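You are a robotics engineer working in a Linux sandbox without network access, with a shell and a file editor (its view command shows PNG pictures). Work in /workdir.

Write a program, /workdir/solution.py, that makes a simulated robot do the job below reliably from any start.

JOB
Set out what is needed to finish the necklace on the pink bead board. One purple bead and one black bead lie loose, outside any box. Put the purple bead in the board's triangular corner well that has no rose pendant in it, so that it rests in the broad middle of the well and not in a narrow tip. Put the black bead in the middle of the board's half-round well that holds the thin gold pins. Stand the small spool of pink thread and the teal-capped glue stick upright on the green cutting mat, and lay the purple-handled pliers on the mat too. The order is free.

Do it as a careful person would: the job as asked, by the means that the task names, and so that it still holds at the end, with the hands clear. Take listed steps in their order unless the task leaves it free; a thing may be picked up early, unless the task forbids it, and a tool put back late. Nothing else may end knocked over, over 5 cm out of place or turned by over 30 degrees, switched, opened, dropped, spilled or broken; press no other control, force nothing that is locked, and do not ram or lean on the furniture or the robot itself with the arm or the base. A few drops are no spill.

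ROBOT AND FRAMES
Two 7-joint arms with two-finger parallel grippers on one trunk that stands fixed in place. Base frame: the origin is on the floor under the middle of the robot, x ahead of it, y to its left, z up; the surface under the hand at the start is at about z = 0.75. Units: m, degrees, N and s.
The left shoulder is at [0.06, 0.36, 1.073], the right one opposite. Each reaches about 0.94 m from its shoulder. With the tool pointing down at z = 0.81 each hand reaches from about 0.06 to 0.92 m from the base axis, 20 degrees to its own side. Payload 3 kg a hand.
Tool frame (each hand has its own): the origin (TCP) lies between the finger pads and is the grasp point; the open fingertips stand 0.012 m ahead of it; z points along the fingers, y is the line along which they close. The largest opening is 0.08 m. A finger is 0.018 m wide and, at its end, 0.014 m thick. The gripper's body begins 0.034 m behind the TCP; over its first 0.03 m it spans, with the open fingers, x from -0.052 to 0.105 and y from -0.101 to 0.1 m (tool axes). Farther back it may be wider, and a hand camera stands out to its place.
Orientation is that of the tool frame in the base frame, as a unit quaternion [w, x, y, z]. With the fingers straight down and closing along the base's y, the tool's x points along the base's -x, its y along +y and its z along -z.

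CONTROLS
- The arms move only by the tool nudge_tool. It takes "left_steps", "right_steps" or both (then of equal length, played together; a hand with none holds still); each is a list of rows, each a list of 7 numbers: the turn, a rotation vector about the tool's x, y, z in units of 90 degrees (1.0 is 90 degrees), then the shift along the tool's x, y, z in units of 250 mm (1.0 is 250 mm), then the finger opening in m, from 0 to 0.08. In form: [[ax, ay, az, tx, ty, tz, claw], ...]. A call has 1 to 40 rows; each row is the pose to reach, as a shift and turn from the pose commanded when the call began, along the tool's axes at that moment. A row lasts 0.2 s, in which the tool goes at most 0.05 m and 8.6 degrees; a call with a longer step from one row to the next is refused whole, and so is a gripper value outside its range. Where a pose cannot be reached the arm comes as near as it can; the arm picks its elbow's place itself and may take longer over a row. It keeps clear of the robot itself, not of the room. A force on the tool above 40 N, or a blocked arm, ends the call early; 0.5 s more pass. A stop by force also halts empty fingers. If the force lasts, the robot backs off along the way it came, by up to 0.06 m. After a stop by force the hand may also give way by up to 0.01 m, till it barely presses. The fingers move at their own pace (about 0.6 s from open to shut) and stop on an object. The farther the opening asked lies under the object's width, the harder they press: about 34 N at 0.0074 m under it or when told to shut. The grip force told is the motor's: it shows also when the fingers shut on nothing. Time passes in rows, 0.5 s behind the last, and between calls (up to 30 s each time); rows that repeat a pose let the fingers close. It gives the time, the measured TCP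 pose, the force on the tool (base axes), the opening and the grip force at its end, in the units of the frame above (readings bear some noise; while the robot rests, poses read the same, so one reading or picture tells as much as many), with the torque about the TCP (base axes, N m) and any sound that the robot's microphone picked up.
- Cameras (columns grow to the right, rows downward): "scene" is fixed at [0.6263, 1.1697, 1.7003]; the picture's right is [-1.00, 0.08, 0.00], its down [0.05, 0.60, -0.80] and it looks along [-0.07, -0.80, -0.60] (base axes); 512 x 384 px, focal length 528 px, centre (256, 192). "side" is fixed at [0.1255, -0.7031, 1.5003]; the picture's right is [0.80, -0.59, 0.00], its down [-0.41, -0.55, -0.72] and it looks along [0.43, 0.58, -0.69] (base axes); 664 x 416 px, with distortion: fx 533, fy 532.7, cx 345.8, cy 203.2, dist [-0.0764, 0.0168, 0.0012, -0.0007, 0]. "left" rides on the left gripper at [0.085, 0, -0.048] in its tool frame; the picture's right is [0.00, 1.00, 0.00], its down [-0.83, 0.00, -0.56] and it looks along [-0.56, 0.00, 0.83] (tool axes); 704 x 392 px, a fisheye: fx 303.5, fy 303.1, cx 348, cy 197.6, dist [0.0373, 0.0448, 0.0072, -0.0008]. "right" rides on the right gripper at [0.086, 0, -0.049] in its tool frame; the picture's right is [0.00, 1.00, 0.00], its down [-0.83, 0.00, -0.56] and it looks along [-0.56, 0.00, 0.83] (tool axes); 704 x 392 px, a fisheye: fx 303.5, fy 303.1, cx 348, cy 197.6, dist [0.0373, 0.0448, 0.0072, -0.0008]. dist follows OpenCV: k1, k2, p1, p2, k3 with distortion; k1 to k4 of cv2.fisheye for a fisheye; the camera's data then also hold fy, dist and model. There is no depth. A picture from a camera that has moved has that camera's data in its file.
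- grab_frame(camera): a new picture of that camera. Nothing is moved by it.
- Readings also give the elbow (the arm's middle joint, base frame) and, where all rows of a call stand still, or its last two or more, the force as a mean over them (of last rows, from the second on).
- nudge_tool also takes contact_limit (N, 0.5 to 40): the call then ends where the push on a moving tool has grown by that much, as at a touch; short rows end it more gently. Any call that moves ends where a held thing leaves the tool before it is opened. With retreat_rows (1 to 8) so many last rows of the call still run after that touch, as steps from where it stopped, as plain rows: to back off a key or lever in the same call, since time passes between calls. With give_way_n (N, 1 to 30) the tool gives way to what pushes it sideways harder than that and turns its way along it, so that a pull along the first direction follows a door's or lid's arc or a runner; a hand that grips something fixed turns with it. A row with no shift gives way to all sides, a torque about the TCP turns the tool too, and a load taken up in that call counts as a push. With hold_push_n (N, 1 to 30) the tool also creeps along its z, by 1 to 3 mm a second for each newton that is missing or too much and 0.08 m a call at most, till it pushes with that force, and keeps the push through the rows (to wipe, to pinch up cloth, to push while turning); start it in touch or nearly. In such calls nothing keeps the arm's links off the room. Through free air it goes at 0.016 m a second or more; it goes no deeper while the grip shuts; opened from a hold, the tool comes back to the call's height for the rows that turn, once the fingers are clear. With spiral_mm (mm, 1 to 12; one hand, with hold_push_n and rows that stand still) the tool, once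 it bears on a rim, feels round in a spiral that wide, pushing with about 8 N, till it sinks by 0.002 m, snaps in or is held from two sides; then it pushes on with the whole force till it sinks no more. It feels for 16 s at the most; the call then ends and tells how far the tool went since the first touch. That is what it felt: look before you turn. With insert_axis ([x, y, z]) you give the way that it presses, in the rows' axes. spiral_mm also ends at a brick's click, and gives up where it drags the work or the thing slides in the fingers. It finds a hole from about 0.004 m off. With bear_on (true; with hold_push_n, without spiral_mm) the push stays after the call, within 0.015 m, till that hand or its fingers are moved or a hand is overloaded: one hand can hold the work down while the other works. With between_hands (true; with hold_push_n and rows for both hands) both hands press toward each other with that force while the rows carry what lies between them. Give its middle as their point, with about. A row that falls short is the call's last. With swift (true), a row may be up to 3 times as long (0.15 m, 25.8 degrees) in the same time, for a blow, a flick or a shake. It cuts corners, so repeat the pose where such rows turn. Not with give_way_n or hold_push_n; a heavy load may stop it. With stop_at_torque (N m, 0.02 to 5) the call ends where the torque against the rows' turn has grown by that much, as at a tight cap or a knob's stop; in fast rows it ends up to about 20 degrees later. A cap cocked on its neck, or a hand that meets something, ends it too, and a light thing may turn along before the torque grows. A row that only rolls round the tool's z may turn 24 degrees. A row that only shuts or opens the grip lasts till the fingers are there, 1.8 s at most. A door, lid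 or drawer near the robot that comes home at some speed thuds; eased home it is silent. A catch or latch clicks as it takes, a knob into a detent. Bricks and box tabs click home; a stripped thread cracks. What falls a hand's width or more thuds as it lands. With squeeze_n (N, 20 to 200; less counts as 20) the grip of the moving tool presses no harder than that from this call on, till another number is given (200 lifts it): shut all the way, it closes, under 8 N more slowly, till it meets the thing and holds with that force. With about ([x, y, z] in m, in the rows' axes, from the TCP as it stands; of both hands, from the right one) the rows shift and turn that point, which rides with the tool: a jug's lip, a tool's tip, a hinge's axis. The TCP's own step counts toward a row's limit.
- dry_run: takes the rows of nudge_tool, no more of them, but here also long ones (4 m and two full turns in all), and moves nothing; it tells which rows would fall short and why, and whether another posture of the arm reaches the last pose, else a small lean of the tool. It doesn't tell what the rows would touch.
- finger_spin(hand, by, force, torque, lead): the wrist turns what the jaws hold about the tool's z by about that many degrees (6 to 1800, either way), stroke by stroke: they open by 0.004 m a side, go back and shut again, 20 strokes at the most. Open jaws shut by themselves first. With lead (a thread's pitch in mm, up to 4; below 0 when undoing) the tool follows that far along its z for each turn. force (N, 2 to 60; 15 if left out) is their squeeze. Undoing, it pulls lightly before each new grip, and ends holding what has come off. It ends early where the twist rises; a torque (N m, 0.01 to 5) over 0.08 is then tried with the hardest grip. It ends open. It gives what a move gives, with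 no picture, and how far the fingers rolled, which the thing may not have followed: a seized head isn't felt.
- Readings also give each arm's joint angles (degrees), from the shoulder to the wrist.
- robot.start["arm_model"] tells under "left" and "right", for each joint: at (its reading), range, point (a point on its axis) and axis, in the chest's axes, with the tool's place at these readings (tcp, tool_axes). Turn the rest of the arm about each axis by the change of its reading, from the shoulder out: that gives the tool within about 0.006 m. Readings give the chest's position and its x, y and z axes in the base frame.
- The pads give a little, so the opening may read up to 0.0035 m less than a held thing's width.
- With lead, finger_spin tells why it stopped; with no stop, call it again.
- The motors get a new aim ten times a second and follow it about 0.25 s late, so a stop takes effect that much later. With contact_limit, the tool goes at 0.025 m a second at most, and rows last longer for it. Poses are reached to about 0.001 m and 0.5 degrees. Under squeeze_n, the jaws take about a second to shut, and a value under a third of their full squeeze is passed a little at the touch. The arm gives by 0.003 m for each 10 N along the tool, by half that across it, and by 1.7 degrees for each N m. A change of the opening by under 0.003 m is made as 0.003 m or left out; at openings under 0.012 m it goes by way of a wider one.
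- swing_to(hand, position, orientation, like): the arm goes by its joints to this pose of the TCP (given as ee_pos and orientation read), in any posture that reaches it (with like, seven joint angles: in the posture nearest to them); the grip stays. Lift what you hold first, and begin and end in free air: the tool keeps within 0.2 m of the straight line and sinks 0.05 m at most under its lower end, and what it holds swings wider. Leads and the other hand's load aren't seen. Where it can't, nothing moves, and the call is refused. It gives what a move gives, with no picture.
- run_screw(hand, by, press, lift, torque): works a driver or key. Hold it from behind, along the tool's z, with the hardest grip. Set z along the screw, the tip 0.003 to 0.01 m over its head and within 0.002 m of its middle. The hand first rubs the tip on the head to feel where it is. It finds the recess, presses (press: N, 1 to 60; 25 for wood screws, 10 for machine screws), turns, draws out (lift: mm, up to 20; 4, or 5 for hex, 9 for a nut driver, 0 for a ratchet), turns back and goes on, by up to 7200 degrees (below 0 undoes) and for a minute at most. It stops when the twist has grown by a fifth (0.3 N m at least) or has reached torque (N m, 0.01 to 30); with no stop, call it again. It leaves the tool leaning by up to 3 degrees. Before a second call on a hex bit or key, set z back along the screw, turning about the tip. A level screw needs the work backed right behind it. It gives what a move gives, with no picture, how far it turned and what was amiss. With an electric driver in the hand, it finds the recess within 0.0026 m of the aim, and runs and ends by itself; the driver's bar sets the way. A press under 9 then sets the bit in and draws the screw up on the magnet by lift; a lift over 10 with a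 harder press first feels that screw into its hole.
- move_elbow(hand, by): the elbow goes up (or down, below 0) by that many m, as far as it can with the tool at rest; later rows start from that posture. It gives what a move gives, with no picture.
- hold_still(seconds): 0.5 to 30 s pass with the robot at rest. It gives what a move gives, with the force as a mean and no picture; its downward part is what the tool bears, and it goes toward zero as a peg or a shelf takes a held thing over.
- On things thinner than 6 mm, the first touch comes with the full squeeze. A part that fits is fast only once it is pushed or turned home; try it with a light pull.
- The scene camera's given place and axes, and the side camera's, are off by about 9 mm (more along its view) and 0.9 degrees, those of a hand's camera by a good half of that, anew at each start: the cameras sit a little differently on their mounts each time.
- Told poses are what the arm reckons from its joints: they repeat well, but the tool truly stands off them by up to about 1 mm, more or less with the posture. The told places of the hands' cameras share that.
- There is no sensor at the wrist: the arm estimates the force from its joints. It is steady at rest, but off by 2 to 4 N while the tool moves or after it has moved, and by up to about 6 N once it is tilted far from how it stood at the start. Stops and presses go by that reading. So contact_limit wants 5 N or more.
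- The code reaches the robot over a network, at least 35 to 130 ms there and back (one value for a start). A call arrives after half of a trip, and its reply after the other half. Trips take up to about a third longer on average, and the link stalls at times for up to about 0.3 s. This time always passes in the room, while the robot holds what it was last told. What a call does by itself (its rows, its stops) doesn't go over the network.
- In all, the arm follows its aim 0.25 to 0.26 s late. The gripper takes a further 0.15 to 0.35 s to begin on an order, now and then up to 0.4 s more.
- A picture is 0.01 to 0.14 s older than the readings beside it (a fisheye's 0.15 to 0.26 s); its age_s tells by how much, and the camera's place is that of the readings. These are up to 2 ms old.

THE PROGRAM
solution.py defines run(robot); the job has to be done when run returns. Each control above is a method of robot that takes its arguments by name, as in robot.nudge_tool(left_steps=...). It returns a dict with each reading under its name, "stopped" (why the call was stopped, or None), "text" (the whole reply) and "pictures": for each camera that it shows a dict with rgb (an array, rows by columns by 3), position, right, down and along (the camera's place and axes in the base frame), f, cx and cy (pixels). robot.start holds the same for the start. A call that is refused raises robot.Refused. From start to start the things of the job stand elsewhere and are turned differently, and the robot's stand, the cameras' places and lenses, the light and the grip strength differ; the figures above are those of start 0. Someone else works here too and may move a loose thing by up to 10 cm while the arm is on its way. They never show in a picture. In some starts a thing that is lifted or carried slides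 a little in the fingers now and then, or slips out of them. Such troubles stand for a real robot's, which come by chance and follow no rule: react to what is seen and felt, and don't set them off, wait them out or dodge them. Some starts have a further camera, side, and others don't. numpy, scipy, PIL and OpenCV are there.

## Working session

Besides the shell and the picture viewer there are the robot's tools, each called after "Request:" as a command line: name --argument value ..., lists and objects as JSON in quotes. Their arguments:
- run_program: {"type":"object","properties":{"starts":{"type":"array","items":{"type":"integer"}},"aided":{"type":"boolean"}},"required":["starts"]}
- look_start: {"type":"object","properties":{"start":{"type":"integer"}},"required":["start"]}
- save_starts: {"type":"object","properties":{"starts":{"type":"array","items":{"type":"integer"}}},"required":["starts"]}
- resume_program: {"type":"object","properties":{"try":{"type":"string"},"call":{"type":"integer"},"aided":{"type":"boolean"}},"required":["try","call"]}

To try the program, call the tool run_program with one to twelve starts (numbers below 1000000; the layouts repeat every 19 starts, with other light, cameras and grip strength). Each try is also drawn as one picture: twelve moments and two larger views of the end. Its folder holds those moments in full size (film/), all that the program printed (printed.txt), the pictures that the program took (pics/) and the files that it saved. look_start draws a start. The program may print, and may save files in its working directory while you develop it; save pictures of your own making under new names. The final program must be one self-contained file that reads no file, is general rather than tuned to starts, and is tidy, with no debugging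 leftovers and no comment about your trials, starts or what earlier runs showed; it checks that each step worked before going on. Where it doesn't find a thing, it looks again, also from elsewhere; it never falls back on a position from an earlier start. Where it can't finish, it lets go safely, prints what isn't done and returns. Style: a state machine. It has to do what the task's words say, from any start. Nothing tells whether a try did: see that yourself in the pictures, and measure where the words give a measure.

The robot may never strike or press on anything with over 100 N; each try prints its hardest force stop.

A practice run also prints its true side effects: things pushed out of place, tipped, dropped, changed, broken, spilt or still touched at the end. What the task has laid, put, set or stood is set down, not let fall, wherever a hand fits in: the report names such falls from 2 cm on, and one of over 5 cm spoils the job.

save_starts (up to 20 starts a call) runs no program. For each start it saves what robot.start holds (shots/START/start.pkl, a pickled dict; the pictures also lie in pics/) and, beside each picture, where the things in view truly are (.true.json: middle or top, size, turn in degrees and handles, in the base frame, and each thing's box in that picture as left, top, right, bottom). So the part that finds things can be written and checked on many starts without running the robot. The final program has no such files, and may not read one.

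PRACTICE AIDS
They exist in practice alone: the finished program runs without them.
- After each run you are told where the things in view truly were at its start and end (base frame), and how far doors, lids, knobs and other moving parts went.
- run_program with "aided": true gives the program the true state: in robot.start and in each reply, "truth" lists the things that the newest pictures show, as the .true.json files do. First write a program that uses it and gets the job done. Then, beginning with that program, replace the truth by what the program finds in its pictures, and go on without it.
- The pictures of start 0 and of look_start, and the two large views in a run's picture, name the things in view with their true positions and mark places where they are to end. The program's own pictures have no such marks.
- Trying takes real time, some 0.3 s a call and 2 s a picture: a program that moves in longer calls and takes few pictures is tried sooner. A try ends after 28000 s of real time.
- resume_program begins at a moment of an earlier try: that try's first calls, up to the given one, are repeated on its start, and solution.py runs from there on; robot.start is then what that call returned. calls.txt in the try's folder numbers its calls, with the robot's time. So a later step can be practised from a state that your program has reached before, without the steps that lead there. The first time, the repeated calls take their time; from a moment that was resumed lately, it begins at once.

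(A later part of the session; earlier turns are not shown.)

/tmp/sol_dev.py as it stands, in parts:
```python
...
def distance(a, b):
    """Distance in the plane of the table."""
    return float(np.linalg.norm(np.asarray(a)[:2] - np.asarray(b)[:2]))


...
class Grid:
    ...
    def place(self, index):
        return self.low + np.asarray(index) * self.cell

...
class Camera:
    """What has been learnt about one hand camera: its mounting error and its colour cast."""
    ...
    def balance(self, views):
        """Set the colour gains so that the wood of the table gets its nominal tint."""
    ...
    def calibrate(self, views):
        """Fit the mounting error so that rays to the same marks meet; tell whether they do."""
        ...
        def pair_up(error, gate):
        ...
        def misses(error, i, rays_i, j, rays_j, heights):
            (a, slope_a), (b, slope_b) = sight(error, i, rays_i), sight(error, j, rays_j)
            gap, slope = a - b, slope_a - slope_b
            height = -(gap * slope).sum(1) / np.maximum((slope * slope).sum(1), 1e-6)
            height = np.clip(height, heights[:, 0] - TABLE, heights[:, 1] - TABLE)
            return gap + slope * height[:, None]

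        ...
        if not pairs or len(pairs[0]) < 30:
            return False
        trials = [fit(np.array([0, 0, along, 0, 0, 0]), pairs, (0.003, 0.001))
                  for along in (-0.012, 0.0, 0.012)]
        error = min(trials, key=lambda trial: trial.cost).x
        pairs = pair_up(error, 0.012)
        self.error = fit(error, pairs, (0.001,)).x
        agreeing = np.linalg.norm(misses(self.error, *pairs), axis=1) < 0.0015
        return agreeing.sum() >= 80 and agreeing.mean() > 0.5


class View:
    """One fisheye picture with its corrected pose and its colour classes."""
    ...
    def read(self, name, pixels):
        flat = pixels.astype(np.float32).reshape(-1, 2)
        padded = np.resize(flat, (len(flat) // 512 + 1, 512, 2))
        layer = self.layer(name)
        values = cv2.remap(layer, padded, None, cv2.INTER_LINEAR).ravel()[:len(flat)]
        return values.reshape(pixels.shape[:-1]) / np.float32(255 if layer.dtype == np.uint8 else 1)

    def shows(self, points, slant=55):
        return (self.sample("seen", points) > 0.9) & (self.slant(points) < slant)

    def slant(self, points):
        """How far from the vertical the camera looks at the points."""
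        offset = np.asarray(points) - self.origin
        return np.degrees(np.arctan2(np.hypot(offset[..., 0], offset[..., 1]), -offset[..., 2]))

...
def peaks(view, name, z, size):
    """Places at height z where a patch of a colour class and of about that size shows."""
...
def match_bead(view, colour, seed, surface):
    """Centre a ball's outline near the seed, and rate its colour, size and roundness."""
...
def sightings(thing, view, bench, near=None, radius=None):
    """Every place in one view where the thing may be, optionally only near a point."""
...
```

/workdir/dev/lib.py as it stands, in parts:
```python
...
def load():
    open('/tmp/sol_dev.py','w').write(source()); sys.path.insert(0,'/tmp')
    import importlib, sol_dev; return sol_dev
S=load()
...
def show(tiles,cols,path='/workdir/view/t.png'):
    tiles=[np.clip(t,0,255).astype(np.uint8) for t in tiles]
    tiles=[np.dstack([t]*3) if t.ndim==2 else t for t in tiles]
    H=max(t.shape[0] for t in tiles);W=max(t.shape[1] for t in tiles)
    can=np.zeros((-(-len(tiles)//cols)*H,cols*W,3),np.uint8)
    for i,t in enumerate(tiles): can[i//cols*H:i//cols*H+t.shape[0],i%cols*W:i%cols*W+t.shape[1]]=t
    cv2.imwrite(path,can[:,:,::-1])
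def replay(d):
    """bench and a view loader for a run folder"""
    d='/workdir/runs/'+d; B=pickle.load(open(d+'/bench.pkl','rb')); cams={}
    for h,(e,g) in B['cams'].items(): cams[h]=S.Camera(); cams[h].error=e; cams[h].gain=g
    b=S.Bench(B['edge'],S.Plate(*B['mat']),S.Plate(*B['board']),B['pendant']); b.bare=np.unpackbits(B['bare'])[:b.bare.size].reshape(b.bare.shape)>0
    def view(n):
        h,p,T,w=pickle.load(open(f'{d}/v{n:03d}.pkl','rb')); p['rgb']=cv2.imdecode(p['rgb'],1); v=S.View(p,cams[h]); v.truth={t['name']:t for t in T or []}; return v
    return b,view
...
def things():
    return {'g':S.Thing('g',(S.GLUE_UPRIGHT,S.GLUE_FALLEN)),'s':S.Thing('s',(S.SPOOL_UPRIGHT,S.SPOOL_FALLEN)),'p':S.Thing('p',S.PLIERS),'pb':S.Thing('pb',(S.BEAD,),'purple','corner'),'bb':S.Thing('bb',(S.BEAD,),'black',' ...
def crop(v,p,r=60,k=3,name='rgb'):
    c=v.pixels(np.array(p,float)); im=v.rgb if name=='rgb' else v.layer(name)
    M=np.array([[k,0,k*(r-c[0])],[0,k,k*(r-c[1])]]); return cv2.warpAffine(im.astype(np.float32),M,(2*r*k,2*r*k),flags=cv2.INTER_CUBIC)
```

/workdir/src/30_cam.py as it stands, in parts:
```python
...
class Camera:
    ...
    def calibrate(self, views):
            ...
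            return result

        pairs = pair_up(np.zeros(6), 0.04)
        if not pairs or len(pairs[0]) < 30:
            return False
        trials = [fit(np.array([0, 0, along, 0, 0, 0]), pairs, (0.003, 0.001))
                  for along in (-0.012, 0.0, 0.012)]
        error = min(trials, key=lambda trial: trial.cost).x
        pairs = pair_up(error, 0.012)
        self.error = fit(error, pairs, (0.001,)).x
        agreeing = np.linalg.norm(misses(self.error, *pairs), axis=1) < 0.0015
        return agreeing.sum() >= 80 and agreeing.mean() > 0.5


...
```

Request:
run_program --starts '[45,46,47,48,49,50,51]' --aided true

```text
start 45: the program ran to its end; ended at 340 s after 181 calls; force stops 0; side effects: none; picture: runs/016_start45/film.png
truly, at the start (base frame, m): 8 mm purple pearl bead middle [0.483, 0.148, 0.754], turned 73.0 degrees; bead board corner well top [0.644, -0.042, 0.755], turned -90.0 degrees; bead board pin well top [0.713, 0.043, 0.755], turned -90.0 degrees; thread spool middle [0.366, 0.019, 0.771], turned 59.0 degrees; cutting mat middle [0.768, 0.05, 0.751], turned -90.0 degrees; glue stick middle [0.46, 0.25, 0.79], turned -90.0 degrees; pliers middle [0.327, -0.142, 0.758], turned -84.0 degrees; glue stick cap middle [0.46, 0.25, 0.831], turned -90.0 degrees; rose pendant middle [0.63, 0.116, 0.769], turned -90.0 degrees; beading line spool middle [0.721, 0.266, 0.773], turned -90.0 degrees; 4 mm gold ring lid middle [0.769, 0.191, 0.767], turned to -0.0 degrees (shut 0.0, open 105.0); 4 mm silver ring lid middle [0.769, 0.223, 0.767], turned to -0.0 degrees (shut 0.0, open 105.0); 5 mm gold ring lid middle [0.79, 0.19, 0.767], turned to -0.0 degrees (shut 0.0, open 105.0); 5 mm silver ring lid middle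 [0.789, 0.224, 0.767], turned to -0.0 degrees (shut 0.0, open 105.0); 6 mm gold ring lid middle [0.81, 0.19, 0.767], turned to -0.0 degrees (shut 0.0, open 105.0); 6 mm silver ring lid middle [0.809, 0.224, 0.767], turned to -0.0 degrees (shut 0.0, open 105.0)
truly, at the end (base frame, m): 8 mm purple pearl bead middle [0.644, -0.043, 0.759], turned 103.0 degrees; bead board corner well top [0.644, -0.042, 0.755], turned -90.0 degrees; bead board pin well top [0.713, 0.043, 0.755], turned -90.0 degrees; thread spool middle [0.58, 0.191, 0.774], turned 74.0 degrees; cutting mat middle [0.768, 0.05, 0.751], turned -90.0 degrees; glue stick middle [0.622, 0.32, 0.793], turned -90.0 degrees; pliers middle [0.636, -0.161, 0.761], turned -150.0 degrees; glue stick cap middle [0.622, 0.32, 0.834], turned -90.0 degrees; microfibre cloth middle [0.658, 0.583, 0.753], its own corners [[0.553, 0.681, 0.754], [0.557, 0.484, 0.753], [0.756, 0.488, 0.753], [0.751, 0.685, 0.754]], 100% lying open; teaspoon middle [0.64, -0.55, 0.757], turned -5.0 degrees; kitchen scale tare button middle [0.609, -0.796, 0.769], slid to -0.0 (shut 0.0, open 0.002); gift box middle [0.64, 0.75, 0.764], turned -84.0 degrees; ruler middle [0.7, -0.48, 0.751], turned 2.0 degrees
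truly, parts that move: 4 mm gold ring lid turns from 0 (shut) to 105 (open) degrees: -0 at the start, -0 to -0 on the way, -0 at the end; 4 mm silver ring lid turns from 0 (shut) to 105 (open) degrees: -0 at the start, -0 to -0 on the way, -0 at the end; 5 mm gold ring lid turns from 0 (shut) to 105 (open) degrees: -0 at the start, -0 to -0 on the way, -0 at the end; 5 mm silver ring lid turns from 0 (shut) to 105 (open) degrees: -0 at the start, -0 to -0 on the way, -0 at the end; 6 mm gold ring lid turns from 0 (shut) to 105 (open) degrees: -0 at the start, -0 to -0 on the way, -0 at the end; 6 mm silver ring lid turns from 0 (shut) to 105 (open) degrees: -0 at the start, -0 to -0 on the way, -0 at the end; bead organiser lid turns from 0 (shut) to 110 (open) degrees: -0 at the start, -0 to -0 on the way, -0 at the end; kitchen scale tare button slides from 0 (shut) to 2 (open) mm: -0 at the start, -0 to -0 on the way, -0 at the end
pur [0.0, -1.0, 4.0]; bla [-2.0, 0.0, 4.0]; glu tilt 0 z 0.793; spo tilt 0 z 0.774; pli tilt 1 z 0.761
tries [1, 1, 1, 1, 1] calls 181 pictures 51 clock 339.9

start 46: the program ran to its end; ended at 339 s after 182 calls; force stops 0; side effects: none; picture: runs/016_start46/film.png
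truly, at the start (base frame, m): 8 mm purple pearl bead middle [0.52, -0.138, 0.754], turned -115.0 degrees; bead board corner well top [0.694, 0.008, 0.755], turned -90.0 degrees; 8 mm black pearl bead middle [0.675, -0.245, 0.754], turned 77.0 degrees; bead board pin well top [0.763, 0.093, 0.755], turned -90.0 degrees; thread spool middle [0.569, 0.15, 0.771], turned 163.0 degrees; cutting mat middle [0.818, 0.1, 0.751], turned -90.0 degrees; glue stick middle [0.51, 0.3, 0.79], turned -90.0 degrees; pliers middle [0.381, -0.1, 0.758], turned 81.0 degrees; glue stick cap middle [0.51, 0.3, 0.831], turned -90.0 degrees; rose pendant middle [0.68, 0.166, 0.769], turned -90.0 degrees; beading line spool middle [0.771, 0.316, 0.773], turned -90.0 degrees; 4 mm silver ring lid middle [0.819, 0.273, 0.767], turned to -0.0 degrees (shut 0.0, open 105.0); 4 mm gold ring lid middle [0.819, 0.241, 0.767], turned to -0.0 degrees (shut 0.0, open 105.0); 5 mm silver ring lid middle [0.839, 0.274, 0.767], turned to -0.0 degrees (shut 0.0, open 105.0); 5 mm gold ring lid middle [0.84, 0.24, 0.767], turned to -0.0 degrees (shut 0.0, open 105.0); 6 mm silver ring lid middle [0.859, 0.274, 0.767], turned to -0.0 degrees (shut 0.0, open 105.0)
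truly, at the end (base frame, m): 8 mm purple pearl bead middle [0.693, 0.007, 0.759], turned -41.0 degrees; bead board corner well top [0.694, 0.008, 0.755], turned -90.0 degrees; 8 mm black pearl bead middle [0.757, 0.092, 0.759], turned -174.0 degrees; bead board pin well top [0.763, 0.093, 0.755], turned -90.0 degrees; thread spool middle [0.631, 0.24, 0.774], turned 163.0 degrees; cutting mat middle [0.818, 0.1, 0.751], turned -90.0 degrees; glue stick middle [0.631, 0.37, 0.793], turned -90.0 degrees; pliers middle [0.705, -0.118, 0.761], turned 30.0 degrees; glue stick cap middle [0.631, 0.37, 0.834], turned -90.0 degrees; teaspoon middle [0.69, -0.5, 0.757], turned -5.0 degrees; microfibre cloth middle [0.708, 0.633, 0.753], its own corners [[0.603, 0.731, 0.754], [0.607, 0.534, 0.753], [0.806, 0.538, 0.753], [0.801, 0.735, 0.754]], 100% lying open
truly, parts that move: 4 mm silver ring lid turns from 0 (shut) to 105 (open) degrees: -0 at the start, -0 to -0 on the way, -0 at the end; 4 mm gold ring lid turns from 0 (shut) to 105 (open) degrees: -0 at the start, -0 to -0 on the way, -0 at the end; 5 mm silver ring lid turns from 0 (shut) to 105 (open) degrees: -0 at the start, -0 to -0 on the way, -0 at the end; 5 mm gold ring lid turns from 0 (shut) to 105 (open) degrees: -0 at the start, -0 to -0 on the way, -0 at the end; 6 mm silver ring lid turns from 0 (shut) to 105 (open) degrees: -0 at the start, -0 to -0 on the way, -0 at the end; bead organiser lid turns from 0 (shut) to 110 (open) degrees: -0 at the start, -0 to -0 on the way, -0 at the end; kitchen scale tare button slides from 0 (shut) to 2 (open) mm: -0 at the start, -0 to -0 on the way, -0 at the end; 6 mm gold ring lid turns from 0 (shut) to 105 (open) degrees: -0 at the start, -0 to -0 on the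 way, -0 at the end
pur [-1.0, -1.0, 4.0]; bla [-6.0, -1.0, 4.0]; glu tilt 0 z 0.793; spo tilt 0 z 0.774; pli tilt 1 z 0.761
tries [1, 1, 1, 1, 1] calls 182 pictures 51 clock 338.9

start 47: the program ran to its end; ended at 503 s after 275 calls; force stops 0; side effects: none; picture: runs/016_start47/film.png
truly, at the start (base frame, m): 8 mm purple pearl bead middle [0.612, -0.112, 0.754], turned -40.0 degrees; bead board corner well top [0.744, -0.042, 0.755], turned -90.0 degrees; 8 mm black pearl bead middle [0.437, -0.11, 0.754], turned 150.0 degrees; bead board pin well top [0.813, 0.042, 0.755], turned -90.0 degrees; thread spool middle [0.514, 0.206, 0.771], turned 91.0 degrees; cutting mat middle [0.868, 0.05, 0.751], turned -90.0 degrees; glue stick middle [0.56, 0.25, 0.79], turned -90.0 degrees; pliers middle [0.692, -0.374, 0.758], turned 165.0 degrees; glue stick cap middle [0.56, 0.25, 0.831], turned -90.0 degrees; rose pendant middle [0.73, 0.115, 0.769], turned -90.0 degrees; beading line spool middle [0.821, 0.266, 0.773], turned -90.0 degrees; ruler middle [0.8, -0.48, 0.751], turned 2.0 degrees; teaspoon middle [0.74, -0.55, 0.757], turned -5.0 degrees; bead organiser lid middle [0.91, -0.217, 0.777], turned to -0.0 degrees (shut 0.0, open 110.0); 4 mm silver ring lid middle [0.869, 0.223, 0.767], turned to -0.0 degrees (shut 0.0, open 105.0); 4 mm gold ring lid middle [0.869, 0.191, 0.767], turned to -0.0 degrees (shut 0.0, open 105.0)
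truly, at the end (base frame, m): 8 mm purple pearl bead middle [0.745, -0.042, 0.759], turned -35.0 degrees; bead board corner well top [0.744, -0.041, 0.755], turned -90.0 degrees; 8 mm black pearl bead middle [0.824, 0.043, 0.759], turned 61.0 degrees; bead board pin well top [0.814, 0.043, 0.755], turned -90.0 degrees; thread spool middle [0.681, 0.192, 0.774], turned 73.0 degrees; cutting mat middle [0.868, 0.05, 0.751], turned -90.0 degrees; glue stick middle [0.701, 0.322, 0.793], turned -90.0 degrees; pliers middle [0.692, -0.374, 0.758], turned 165.0 degrees; glue stick cap middle [0.701, 0.322, 0.834], turned -90.0 degrees
truly, parts that move: bead organiser lid turns from 0 (shut) to 110 (open) degrees: -0 at the start, -0 to -0 on the way, -0 at the end; 4 mm silver ring lid turns from 0 (shut) to 105 (open) degrees: -0 at the start, -0 to -0 on the way, -0 at the end; 4 mm gold ring lid turns from 0 (shut) to 105 (open) degrees: -0 at the start, -0 to -0 on the way, -0 at the end; 5 mm gold ring lid turns from 0 (shut) to 105 (open) degrees: -0 at the start, -0 to -0 on the way, -0 at the end; 5 mm silver ring lid turns from 0 (shut) to 105 (open) degrees: -0 at the start, -0 to -0 on the way, -0 at the end; kitchen scale tare button slides from 0 (shut) to 2 (open) mm: -0 at the start, -0 to -0 on the way, -0 at the end; 6 mm silver ring lid turns from 0 (shut) to 105 (open) degrees: -0 at the start, -0 to -0 on the way, -0 at the end; 6 mm gold ring lid turns from 0 (shut) to 105 (open) degrees: -0 at the start, -0 to -0 on the way, -0 at the end
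pur [1.0, -1.0, 4.0]; bla [10.0, 0.0, 4.0]; glu tilt 0 z 0.793; spo tilt 0 z 0.774; pli tilt 1 z 0.758
tries [1, 9, 1, 1, 1] calls 275 pictures 102 clock 503.3
Not done: putting the pliers in place.

start 48: the program ran to its end; ended at 342 s after 182 calls; force stops 0; side effects: none; picture: runs/016_start48/film.png
truly, at the start (base frame, m): bead board corner well top [0.694, 0.008, 0.755], turned -90.0 degrees; 8 mm black pearl bead middle [0.57, -0.214, 0.754], turned -94.0 degrees; bead board pin well top [0.763, 0.092, 0.755], turned -90.0 degrees; thread spool middle [0.423, 0.161, 0.771], turned -43.0 degrees; cutting mat middle [0.818, 0.1, 0.751], turned -90.0 degrees; glue stick middle [0.51, 0.3, 0.79], turned -90.0 degrees; pliers middle [0.371, -0.419, 0.758], turned 55.0 degrees; glue stick cap middle [0.51, 0.3, 0.831], turned -90.0 degrees; rose pendant middle [0.68, 0.165, 0.769], turned -90.0 degrees; beading line spool middle [0.771, 0.316, 0.773], turned -90.0 degrees; 4 mm gold ring lid middle [0.819, 0.241, 0.767], turned to -0.0 degrees (shut 0.0, open 105.0); 4 mm silver ring lid middle [0.819, 0.273, 0.767], turned to -0.0 degrees (shut 0.0, open 105.0); bead design board middle [0.816, 0.093, 0.759], turned -90.0 degrees; 5 mm gold ring lid middle [0.84, 0.24, 0.767], turned to -0.0 degrees (shut 0.0, open 105.0); tray of white pearls middle [0.843, 0.075, 0.761], turned -99.0 degrees; 6 mm gold ring lid middle [0.86, 0.24, 0.767], turned to -0.0 degrees (shut 0.0, open 105.0)
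truly, at the end (base frame, m): bead board corner well top [0.694, 0.008, 0.755], turned -90.0 degrees; bead board pin well top [0.763, 0.092, 0.755], turned -90.0 degrees; thread spool middle [0.62, 0.14, 0.774], turned -42.0 degrees; cutting mat middle [0.818, 0.1, 0.751], turned -90.0 degrees; glue stick middle [0.63, 0.331, 0.793], turned -90.0 degrees; pliers middle [0.703, -0.128, 0.761], turned 31.0 degrees; glue stick cap middle [0.63, 0.331, 0.834], turned -90.0 degrees; kitchen scale tare button middle [0.659, -0.746, 0.769], slid to -0.0 (shut 0.0, open 0.002); teaspoon middle [0.69, -0.5, 0.757], turned -5.0 degrees; microfibre cloth middle [0.708, 0.633, 0.753], its own corners [[0.603, 0.731, 0.754], [0.608, 0.534, 0.753], [0.806, 0.538, 0.753], [0.802, 0.735, 0.754]], 100% lying open
truly, parts that move: 4 mm gold ring lid turns from 0 (shut) to 105 (open) degrees: -0 at the start, -0 to -0 on the way, -0 at the end; 4 mm silver ring lid turns from 0 (shut) to 105 (open) degrees: -0 at the start, -0 to -0 on the way, -0 at the end; 5 mm gold ring lid turns from 0 (shut) to 105 (open) degrees: -0 at the start, -0 to -0 on the way, -0 at the end; 6 mm gold ring lid turns from 0 (shut) to 105 (open) degrees: -0 at the start, -0 to -0 on the way, -0 at the end; bead organiser lid turns from 0 (shut) to 110 (open) degrees: -0 at the start, -0 to -0 on the way, -0 at the end; kitchen scale tare button slides from 0 (shut) to 2 (open) mm: -0 at the start, -0 to -0 on the way, -0 at the end; 5 mm silver ring lid turns from 0 (shut) to 105 (open) degrees: -0 at the start, -0 to -0 on the way, -0 at the end; 6 mm silver ring lid turns from 0 (shut) to 105 (open) degrees: -0 at the start, -0 to -0 on the way, -0 at the end
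pur [1.0, -2.0, 4.0]; bla [1.0, -4.0, 4.0]; glu tilt 0 z 0.793; spo tilt 0 z 0.774; pli tilt 1 z 0.761
tries [1, 1, 1, 1, 1] calls 182 pictures 51 clock 341.7

start 49: the program ran to its end; ended at 357 s after 182 calls; force stops 0; side effects: none; picture: runs/016_start49/film.png
truly, at the start (base frame, m): 8 mm purple pearl bead middle [0.423, 0.126, 0.754], turned 123.0 degrees; bead board corner well top [0.694, -0.042, 0.755], turned -90.0 degrees; bead board pin well top [0.763, 0.042, 0.755], turned -90.0 degrees; thread spool middle [0.388, 0.039, 0.771], turned 110.0 degrees; cutting mat middle [0.818, 0.05, 0.751], turned -90.0 degrees; glue stick middle [0.51, 0.25, 0.79], turned -90.0 degrees; pliers middle [0.526, -0.386, 0.758], turned 23.0 degrees; glue stick cap middle [0.51, 0.25, 0.831], turned -90.0 degrees; rose pendant middle [0.68, 0.115, 0.769], turned -90.0 degrees; beading line spool middle [0.771, 0.266, 0.773], turned -90.0 degrees; 4 mm silver ring lid middle [0.819, 0.223, 0.767], turned to -0.0 degrees (shut 0.0, open 105.0); 4 mm gold ring lid middle [0.819, 0.191, 0.767], turned to -0.0 degrees (shut 0.0, open 105.0); bead organiser lid middle [0.86, -0.217, 0.777], turned to -0.0 degrees (shut 0.0, open 110.0)
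truly, at the end (base frame, m): bead board corner well top [0.694, -0.042, 0.755], turned -90.0 degrees; bead board pin well top [0.763, 0.042, 0.755], turned -90.0 degrees; thread spool middle [0.622, 0.09, 0.774], turned 95.0 degrees; cutting mat middle [0.818, 0.05, 0.751], turned -90.0 degrees; glue stick middle [0.631, 0.229, 0.793], turned -90.0 degrees; pliers middle [0.706, -0.18, 0.761], turned 30.0 degrees; microfibre cloth middle [0.708, 0.583, 0.753], its own corners [[0.603, 0.681, 0.754], [0.608, 0.484, 0.753], [0.806, 0.488, 0.753], [0.802, 0.685, 0.754]], 100% lying open; teaspoon middle [0.69, -0.55, 0.757], turned -5.0 degrees
truly, parts that move: 4 mm silver ring lid turns from 0 (shut) to 105 (open) degrees: -0 at the start, -0 to -0 on the way, -0 at the end; 4 mm gold ring lid turns from 0 (shut) to 105 (open) degrees: -0 at the start, -0 to -0 on the way, -0 at the end; bead organiser lid turns from 0 (shut) to 110 (open) degrees: -0 at the start, -0 to -0 on the way, -0 at the end; 5 mm gold ring lid turns from 0 (shut) to 105 (open) degrees: -0 at the start, -0 to -0 on the way, -0 at the end; 6 mm gold ring lid turns from 0 (shut) to 105 (open) degrees: -0 at the start, -0 to -0 on the way, -0 at the end; 5 mm silver ring lid turns from 0 (shut) to 105 (open) degrees: -0 at the start, -0 to -0 on the way, -0 at the end; 6 mm silver ring lid turns from 0 (shut) to 105 (open) degrees: -0 at the start, -0 to -0 on the way, -0 at the end; 7 mm gold ring lid turns from 0 (shut) to 105 (open) degrees: -0 at the start, -0 to -0 on the way, -0 at the end
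pur [0.0, -1.0, 4.0]; bla [1.0, -2.0, 4.0]; glu tilt 0 z 0.793; spo tilt 0 z 0.774; pli tilt 1 z 0.761
tries [1, 1, 1, 1, 1] calls 182 pictures 51 clock 357.4

start 50: the program ran to its end; ended at 358 s after 181 calls; force stops 0; side effects: none; picture: runs/016_start50/film.png
truly, at the start (base frame, m): 8 mm purple pearl bead middle [0.391, 0.072, 0.754], turned 29.0 degrees; bead board corner well top [0.694, -0.042, 0.755], turned -90.0 degrees; 8 mm black pearl bead middle [0.409, -0.153, 0.754], turned -157.0 degrees; bead board pin well top [0.763, 0.042, 0.755], turned -90.0 degrees; thread spool middle [0.493, 0.142, 0.771], turned -153.0 degrees; cutting mat middle [0.818, 0.05, 0.751], turned -90.0 degrees; glue stick middle [0.51, 0.25, 0.79], turned -90.0 degrees; pliers middle [0.685, -0.396, 0.758], turned -163.0 degrees; glue stick cap middle [0.51, 0.25, 0.831], turned -90.0 degrees; rose pendant middle [0.68, 0.115, 0.769], turned -90.0 degrees; beading line spool middle [0.771, 0.266, 0.773], turned -90.0 degrees; 4 mm gold ring lid middle [0.819, 0.191, 0.767], turned to -0.0 degrees (shut 0.0, open 105.0); 4 mm silver ring lid middle [0.819, 0.223, 0.767], turned to -0.0 degrees (shut 0.0, open 105.0); bead design board middle [0.816, 0.043, 0.759], turned -90.0 degrees
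truly, at the end (base frame, m): bead board corner well top [0.694, -0.042, 0.755], turned -90.0 degrees; bead board pin well top [0.763, 0.042, 0.755], turned -90.0 degrees; thread spool middle [0.631, 0.189, 0.774], turned -152.0 degrees; cutting mat middle [0.818, 0.05, 0.751], turned -90.0 degrees; glue stick middle [0.63, 0.318, 0.793], turned -90.0 degrees; pliers middle [0.669, -0.155, 0.761], turned 121.0 degrees; glue stick cap middle [0.63, 0.318, 0.834], turned -90.0 degrees; microfibre cloth middle [0.708, 0.583, 0.753], its own corners [[0.603, 0.681, 0.754], [0.608, 0.484, 0.753], [0.806, 0.488, 0.753], [0.802, 0.685, 0.754]], 100% lying open; teaspoon middle [0.69, -0.55, 0.757], turned -5.0 degrees
truly, parts that move: 4 mm gold ring lid turns from 0 (shut) to 105 (open) degrees: -0 at the start, -0 to -0 on the way, -0 at the end; 4 mm silver ring lid turns from 0 (shut) to 105 (open) degrees: -0 at the start, -0 to -0 on the way, -0 at the end; bead organiser lid turns from 0 (shut) to 110 (open) degrees: -0 at the start, -0 to -0 on the way, -0 at the end; 5 mm gold ring lid turns from 0 (shut) to 105 (open) degrees: -0 at the start, -0 to -0 on the way, -0 at the end; 6 mm gold ring lid turns from 0 (shut) to 105 (open) degrees: -0 at the start, -0 to -0 on the way, -0 at the end; 5 mm silver ring lid turns from 0 (shut) to 105 (open) degrees: -0 at the start, -0 to -0 on the way, -0 at the end; 6 mm silver ring lid turns from 0 (shut) to 105 (open) degrees: -0 at the start, -0 to -0 on the way, -0 at the end
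pur [0.0, -1.0, 4.0]; bla [-7.0, 2.0, 4.0]; glu tilt 0 z 0.793; spo tilt 0 z 0.774; pli tilt 1 z 0.761
tries [1, 1, 1, 1, 1] calls 181 pictures 51 clock 357.7

start 51: the program ran to its end; ended at 335 s after 176 calls; force stops 0; side effects: none; picture: runs/016_start51/film.png
truly, at the start (base frame, m): 8 mm purple pearl bead middle [0.374, -0.058, 0.754], turned -9.0 degrees; bead board corner well top [0.644, -0.092, 0.755], turned -90.0 degrees; 8 mm black pearl bead middle [0.539, -0.363, 0.754], turned 0.0 degrees; bead board pin well top [0.713, -0.007, 0.755], turned -90.0 degrees; thread spool middle [0.416, -0.14, 0.771], turned 79.0 degrees; cutting mat middle [0.768, 0.0, 0.751], turned -90.0 degrees; glue stick middle [0.46, 0.2, 0.79], turned -90.0 degrees; pliers middle [0.341, -0.529, 0.758], turned 35.0 degrees; glue stick cap middle [0.46, 0.2, 0.831], turned -90.0 degrees; ruler middle [0.7, -0.53, 0.751], turned 2.0 degrees; rose pendant middle [0.63, 0.066, 0.769], turned -90.0 degrees; teaspoon middle [0.64, -0.6, 0.757], turned -5.0 degrees; bead organiser lid middle [0.81, -0.267, 0.777], turned to -0.0 degrees (shut 0.0, open 110.0); beading line spool middle [0.721, 0.216, 0.773], turned -90.0 degrees; bead organiser box middle [0.81, -0.268, 0.764], turned -89.0 degrees; 4 mm gold ring lid middle [0.769, 0.141, 0.767], turned to -0.0 degrees (shut 0.0, open 105.0)
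truly, at the end (base frame, m): bead board corner well top [0.644, -0.092, 0.755], turned -90.0 degrees; bead board pin well top [0.713, -0.007, 0.755], turned -90.0 degrees; thread spool middle [0.571, 0.031, 0.774], turned 78.0 degrees; cutting mat middle [0.768, 0.0, 0.751], turned -90.0 degrees; glue stick middle [0.581, 0.22, 0.793], turned -90.0 degrees; pliers middle [0.652, -0.227, 0.761], turned 30.0 degrees; microfibre cloth middle [0.658, 0.533, 0.753], its own corners [[0.553, 0.631, 0.754], [0.557, 0.434, 0.753], [0.756, 0.438, 0.753], [0.751, 0.635, 0.754]], 100% lying open; teaspoon middle [0.64, -0.6, 0.757], turned -5.0 degrees; gift box middle [0.64, 0.7, 0.764], turned -84.0 degrees; ruler middle [0.7, -0.53, 0.751], turned 2.0 degrees; glue stick cap middle [0.581, 0.22, 0.834], turned -90.0 degrees; gift box lid middle [0.6, 0.82, 0.758], turned -94.0 degrees
truly, parts that move: bead organiser lid turns from 0 (shut) to 110 (open) degrees: -0 at the start, -0 to -0 on the way, -0 at the end; 4 mm gold ring lid turns from 0 (shut) to 105 (open) degrees: -0 at the start, -0 to -0 on the way, -0 at the end; 5 mm gold ring lid turns from 0 (shut) to 105 (open) degrees: -0 at the start, -0 to -0 on the way, -0 at the end; 6 mm gold ring lid turns from 0 (shut) to 105 (open) degrees: -0 at the start, -0 to -0 on the way, -0 at the end; 4 mm silver ring lid turns from 0 (shut) to 105 (open) degrees: -0 at the start, -0 to -0 on the way, -0 at the end; 5 mm silver ring lid turns from 0 (shut) to 105 (open) degrees: -0 at the start, -0 to -0 on the way, -0 at the end; 6 mm silver ring lid turns from 0 (shut) to 105 (open) degrees: -0 at the start, -0 to -0 on the way, -0 at the end; kitchen scale tare button slides from 0 (shut) to 2 (open) mm: -0 at the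 start, -0 to -0 on the way, -0 at the end
pur [2.0, 0.0, 4.0]; bla [-1.0, 2.0, 4.0]; glu tilt 0 z 0.793; spo tilt 0 z 0.774; pli tilt 1 z 0.761
tries [1, 1, 1, 1, 1] calls 176 pictures 51 clock 334.6
```

```bash
cd /workdir/dev; python brief.py 016 | cut -c1-200
```

```text
== 016_start45 pur [0.0, -1.0, 4.0]; bla [-2.0, 0.0, 4.0]; glu tilt 0 z 0.793; spo tilt 0 z 0.774; pli tilt 1 z 0.761 | tries [1, 1, 1, 1, 1] calls 181 pictures 51 clock 339.9
   L210 CHECK spool of thread deviation 3.6 mm []
   L320 SET_DOWN black bead deviation 3.5 mm []
   L327 CHECK black bead deviation 3.0 mm []
   L338 REVIEW black bead deviation 4.1 mm []
   L357 REVIEW black bead deviation 3.0 mm []
   L363 REVIEW black bead deviation 2.7 mm []
== 016_start46 pur [-1.0, -1.0, 4.0]; bla [-6.0, -1.0, 4.0]; glu tilt 0 z 0.793; spo tilt 0 z 0.774; pli tilt 1 z 0.761 | tries [1, 1, 1, 1, 1] calls 182 pictures 51 clock 338.9
== 016_start47 pur [1.0, -1.0, 4.0]; bla [10.0, 0.0, 4.0]; glu tilt 0 z 0.793; spo tilt 0 z 0.774; pli tilt 1 z 0.758 | tries [1, 9, 1, 1, 1] calls 275 pictures 102 clock 503.3 | Not done: putting the
   L27 SURVEY  -> SURVEY cpu 8.4
   L70 CHART  spot pliers 16 views: None
   L155 FIND pliers spot pliers 8 views: None
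   L168 FIND pliers spot pliers 6 views: None
   L169 FIND pliers -> CHOOSE cpu 3.8
   L201 CARRY spool of thread slide [0.8, 1.2, 3.1] 0 -> [1.2, 1.0, 7.4] 0
   L364 FIND pliers spot pliers 8 views: None
   L377 FIND pliers spot pliers 6 views: None
   L378 FIND pliers -> CHOOSE cpu 2.2
   L400 FIND pliers spot pliers 8 views: None
   L414 FIND pliers spot pliers 6 views: None
   L415 FIND pliers -> CHOOSE cpu 2.5
== 016_start48 pur [1.0, -2.0, 4.0]; bla [1.0, -4.0, 4.0]; glu tilt 0 z 0.793; spo tilt 0 z 0.774; pli tilt 1 z 0.761 | tries [1, 1, 1, 1, 1] calls 182 pictures 51 clock 341.7
   L210 CHECK spool of thread #104 t=201.0 r swing_to [0.35, -0.5498, 0.9998] J [-13, -32, -21, 159, -14, 51, -22]
   L212 CHECK spool of thread deviation 3.0 mm []
   L277 FIND black bead deviation 2.8 mm []
   L291 APPROACH black bead deviation 3.7 mm []
   L324 SET_DOWN black bead deviation 3.9 mm []
   L331 CHECK black bead deviation 3.4 mm []
   L357 REVIEW black bead deviation 3.4 mm []
   L359 REVIEW black bead deviation 2.7 mm []
== 016_start49 pur [0.0, -1.0, 4.0]; bla [1.0, -2.0, 4.0]; glu tilt 0 z 0.793; spo tilt 0 z 0.774; pli tilt 1 z 0.761 | tries [1, 1, 1, 1, 1] calls 182 pictures 51 clock 357.4
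   L353 REVIEW black bead deviation 3.0 mm []
== 016_start50 pur [0.0, -1.0, 4.0]; bla [-7.0, 2.0, 4.0]; glu tilt 0 z 0.793; spo tilt 0 z 0.774; pli tilt 1 z 0.761 | tries [1, 1, 1, 1, 1] calls 181 pictures 51 clock 357.7
   L324 CHECK black bead deviation 2.9 mm []
== 016_start51 pur [2.0, 0.0, 4.0]; bla [-1.0, 2.0, 4.0]; glu tilt 0 z 0.793; spo tilt 0 z 0.774; pli tilt 1 z 0.761 | tries [1, 1, 1, 1, 1] calls 176 pictures 51 clock 334.6
   L132 CARRY pliers slide [2.8, -8.1, 6.4] 1 -> [2.8, -8.0, 8.9] 4
   L135 CARRY pliers slide [2.8, -8.0, 8.9] 4 -> [3.2, -7.7, 11.5] 9
   L248 CARRY purple bead slide [-0.8, 1.1, 8.1] 6 -> [-0.8, 0.2, 10.5] 6
   L318 SET_DOWN black bead deviation 3.6 mm []
   L324 CHECK black bead deviation 3.3 mm []
```

```bash
cd /workdir/dev; grep "bench\|spot" ../runs/016_start47/log.txt | head -8 | cut -c1-260; python - <<'E'
from lib import *
d='016_start47'; b,view=replay(d); T=things()['p']; tiles=[]
c=np.array([0.692,-0.374,0.758])
for n in range(1,29):
    v=view(n)
    if v.shows(c):
        al=S.sightings(T,v,b); pk=[p for p in S.peaks(v,'purple',.758,.03) if S.distance(p,c)<.12]
        print(n,v.camera.gain.round(2),int(v.slant(c)),[(s.place.round(3).tolist(),round(s.score,2)) for s in al],len(pk), v.rgb.reshape(-1,3).mean(0).round())
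        if len(tiles)<12: tiles+= [crop(v,c,110,1),crop(v,c,110,1,'purple')]
show(tiles,6)
E
```

```text
  spot glue stick 16 views: (0, [0.5605, 0.2468, 0.75], 0.0, 0.96) err [0.5, -3.2]
  spot pliers 16 views: None 
  spot spool of thread 16 views: (0, [0.5149, 0.2047, 0.75], 0.0, 0.95) err [0.9, -1.3]
  spot purple bead 16 views: (0, [0.6121, -0.114, 0.75], 0.0, 1.0) err [0.1, -2.0]
  spot black bead 16 views: (0, [0.4374, -0.1113, 0.75], 0.0, 1.0) err [0.4, -1.3]
  bench 0.3705 [0.8093, 0.0497] [0.3082, 0.1662] [0.8657, 0.0415] 0.0 1 [[0.002, 0.0047, -0.0056, -0.0046, -0.0014, -0.0011], [0.0028, 0.0049, 0.0124, -0.0025, 0.0073, 0.0005]]
  spot glue stick 2 views: (0, [0.5595, 0.2482, 0.75], 0.0, 0.96) err [-0.5, -1.8]
  spot glue stick 2 views: (0, [0.7004, 0.3208, 0.753], 0.0, 0.99) err [-0.6, -1.2]
1 [0.98 1.   1.01] 49 [([0.721, -0.384, 0.75], 0.4)] 1 [122.  99.  77.]
3 [0.98 1.   1.01] 45 [([0.728, -0.39, 0.75], 0.79)] 1 [142. 117.  95.]
6 [0.98 1.   1.01] 23 [([0.726, -0.39, 0.75], 0.93)] 1 [135. 110.  87.]
17 [0.98 1.   1.01] 45 [([0.724, -0.389, 0.75], 0.65)] 1 [129. 108.  93.]
18 [0.98 1.   1.01] 45 [([0.725, -0.389, 0.75], 0.78)] 1 [140. 114.  91.]
19 [0.98 1.   1.01] 20 [([0.726, -0.39, 0.75], 0.97)] 1 [122. 100.  81.]
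20 [0.98 1.   1.01] 45 [([0.729, -0.39, 0.75], 0.87)] 1 [118.  97.  76.]
```

View /workdir/view/t.png

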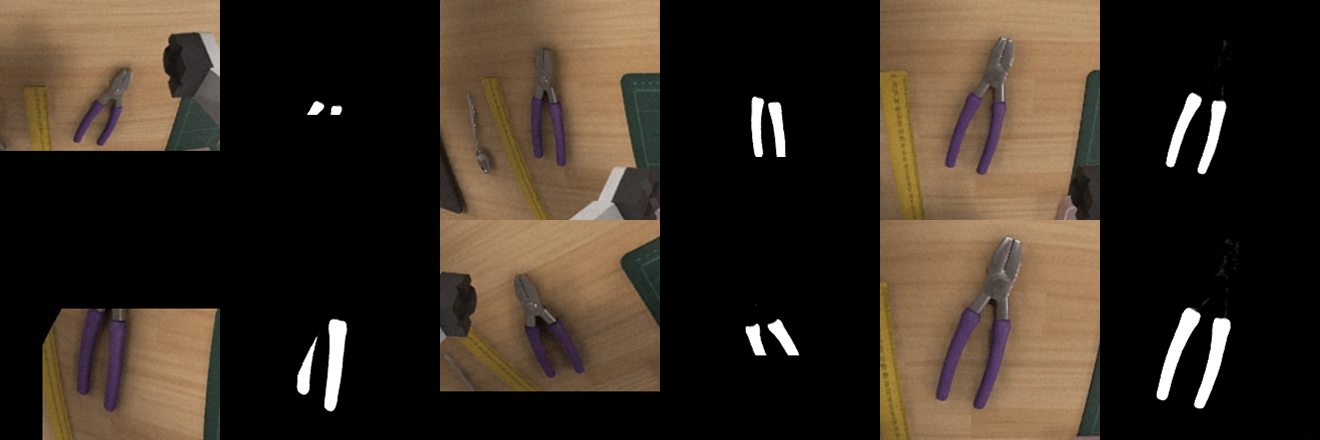

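```bash
cd /workdir/dev; cat > t_cal2.py <<'E'
from lib import *
import sys,re,time
src=open('/tmp/sol_dev.py').read()
src=src.replace("        return agreeing.sum() >=","        self.stats = (len(agreeing), int(agreeing.sum()), round(float(agreeing.mean()),2)); self.pairs=pairs; self.miss=np.linalg.norm(misses(self.error, *pairs), axis=1)\n        return agreeing.sum() >=")
M=types.ModuleType('m'); sys.modules['m']=M; exec(src,M.__dict__)
def views(d,ns,cam):
    out=[]
    for n in ns:
        h,p,T,w=pickle.load(open(f'/workdir/runs/{d}/v{n:03d}.pkl','rb')); p['rgb']=cv2.imdecode(p['rgb'],1); v=M.View(p,cam); v.truth={t['name']:t for t in T or []}; out.append(v)
    return out
def check(V):
    e=[]
    for name,col in (('8 mm purple pearl bead','purple'),('8 mm black pearl bead','black')):
        c=[v.truth[name]['centre'] for v in V if name in v.truth]
        for v in V:
            if c and v.shows(np.array(c[0]),45):
                s=M.match_bead(v,col,np.array(c[0]),.75); e.append(M.distance(s.place,c[0])*1000)
    return round(float(np.mean(e)),1) if e else None
if __name__=='__main__':
  for d in sys.argv[1:]:
    o=d
    for ns in (range(1,7),range(7,13))+(([*range(1,7),*range(13,21)],) if d=='016_start47' else ()):
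        cam=M.Camera(); V=views(d,ns,cam); cam.balance(V); ok=cam.calibrate(V)
        o+=f'  | {ok} {getattr(cam,"stats",None)} err {check(V)}'
    print(o,flush=True)
E
python t_cal2.py 016_start{45,46,47,48,49,50,51} 013_start{40,41,43,44} 011_start{8,10,12,15,21,22,37}
```

```text
016_start45  | True (907, 563, 0.62) err 1.2  | True (900, 736, 0.82) err 1.8
016_start46  | True (964, 667, 0.69) err 1.0  | True (792, 569, 0.72) err 0.5
016_start47  | False (575, 277, 0.48) err 2.0  | True (642, 412, 0.64) err 1.6  | False (2522, 1144, 0.45) err 1.9
016_start48  | True (712, 411, 0.58) err 0.9  | True (836, 576, 0.69) err 0.9
016_start49  | True (948, 620, 0.65) err 0.8  | True (993, 776, 0.78) err 0.8
016_start50  | True (808, 465, 0.58) err 1.1  | True (896, 673, 0.75) err 0.9
016_start51  | True (804, 578, 0.72) err 1.4  | True (800, 596, 0.74) err 0.5
013_start40  | True (704, 437, 0.62) err 1.7  | True (943, 695, 0.74) err 0.8
013_start41  | True (1026, 709, 0.69) err 1.2  | True (899, 671, 0.75) err 1.0
013_start43  | True (931, 587, 0.63) err 1.6  | True (1012, 751, 0.74) err 0.9
013_start44  | True (1016, 818, 0.81) err 1.2  | True (944, 769, 0.81) err 1.1
011_start8  | True (880, 523, 0.59) err 0.6  | True (831, 655, 0.79) err 1.8
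011_start10  | True (952, 560, 0.59) err 0.8  | True (1012, 785, 0.78) err 0.8
011_start12  | True (896, 551, 0.61) err 0.8  | True (713, 498, 0.7) err 1.0
011_start15  | True (754, 429, 0.57) err 1.6  | True (581, 388, 0.67) err 0.4
011_start21  | True (964, 693, 0.72) err 1.2  | True (960, 771, 0.8) err 0.9
011_start22  | True (866, 518, 0.6) err 0.4  | True (935, 740, 0.79) err 1.0
011_start37  | True (847, 498, 0.59) err 0.8  | True (961, 773, 0.8) err 2.1
```

```bash
cd /workdir/dev; python - <<'E'
from t_cal2 import *
src2=src.replace("        pairs = pair_up(error, 0.012)\n","        self.probe=lambda e:(lambda p:(lambda m:(int(m.sum()),round(float(m.mean()),2)))(np.linalg.norm(misses(e,*p),axis=1)<.0015))(pair_up(e,.012))\n        pairs = pair_up(error, 0.012)\n")
exec(src2,M.__dict__)
for d,ns in (('016_start47',range(1,7)),('016_start51',range(7,13)),('016_start48',range(1,7))):
    cam=M.Camera(); V=views(d,ns,cam); cam.balance(V); cam.calibrate(V)
    print(d,cam.stats,[cam.probe(cam.error+np.eye(6)[k]*s) for k,s in ((0,.004),(1,.004),(2,.004),(3,.012),(4,.012),(5,.012))], 'hist',np.histogram(cam.miss*1000,[0,.5,1,1.5,2,3,5,8,13])[0])
E
```

```text
016_start47 (575, 277, 0.48) [(56, 0.09), (63, 0.11), (105, 0.18), (50, 0.09), (40, 0.07), (90, 0.16)] hist [123  96  58  30  50  66  60  92]
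016_start51 (800, 596, 0.74) [(154, 0.19), (110, 0.13), (219, 0.27), (139, 0.17), (104, 0.13), (306, 0.39)] hist [337 177  82  50  30  42  37  45]
016_start48 (712, 411, 0.58) [(75, 0.1), (67, 0.09), (187, 0.26), (52, 0.07), (45, 0.06), (153, 0.21)] hist [198 135  78  30  42  55  82  92]
```

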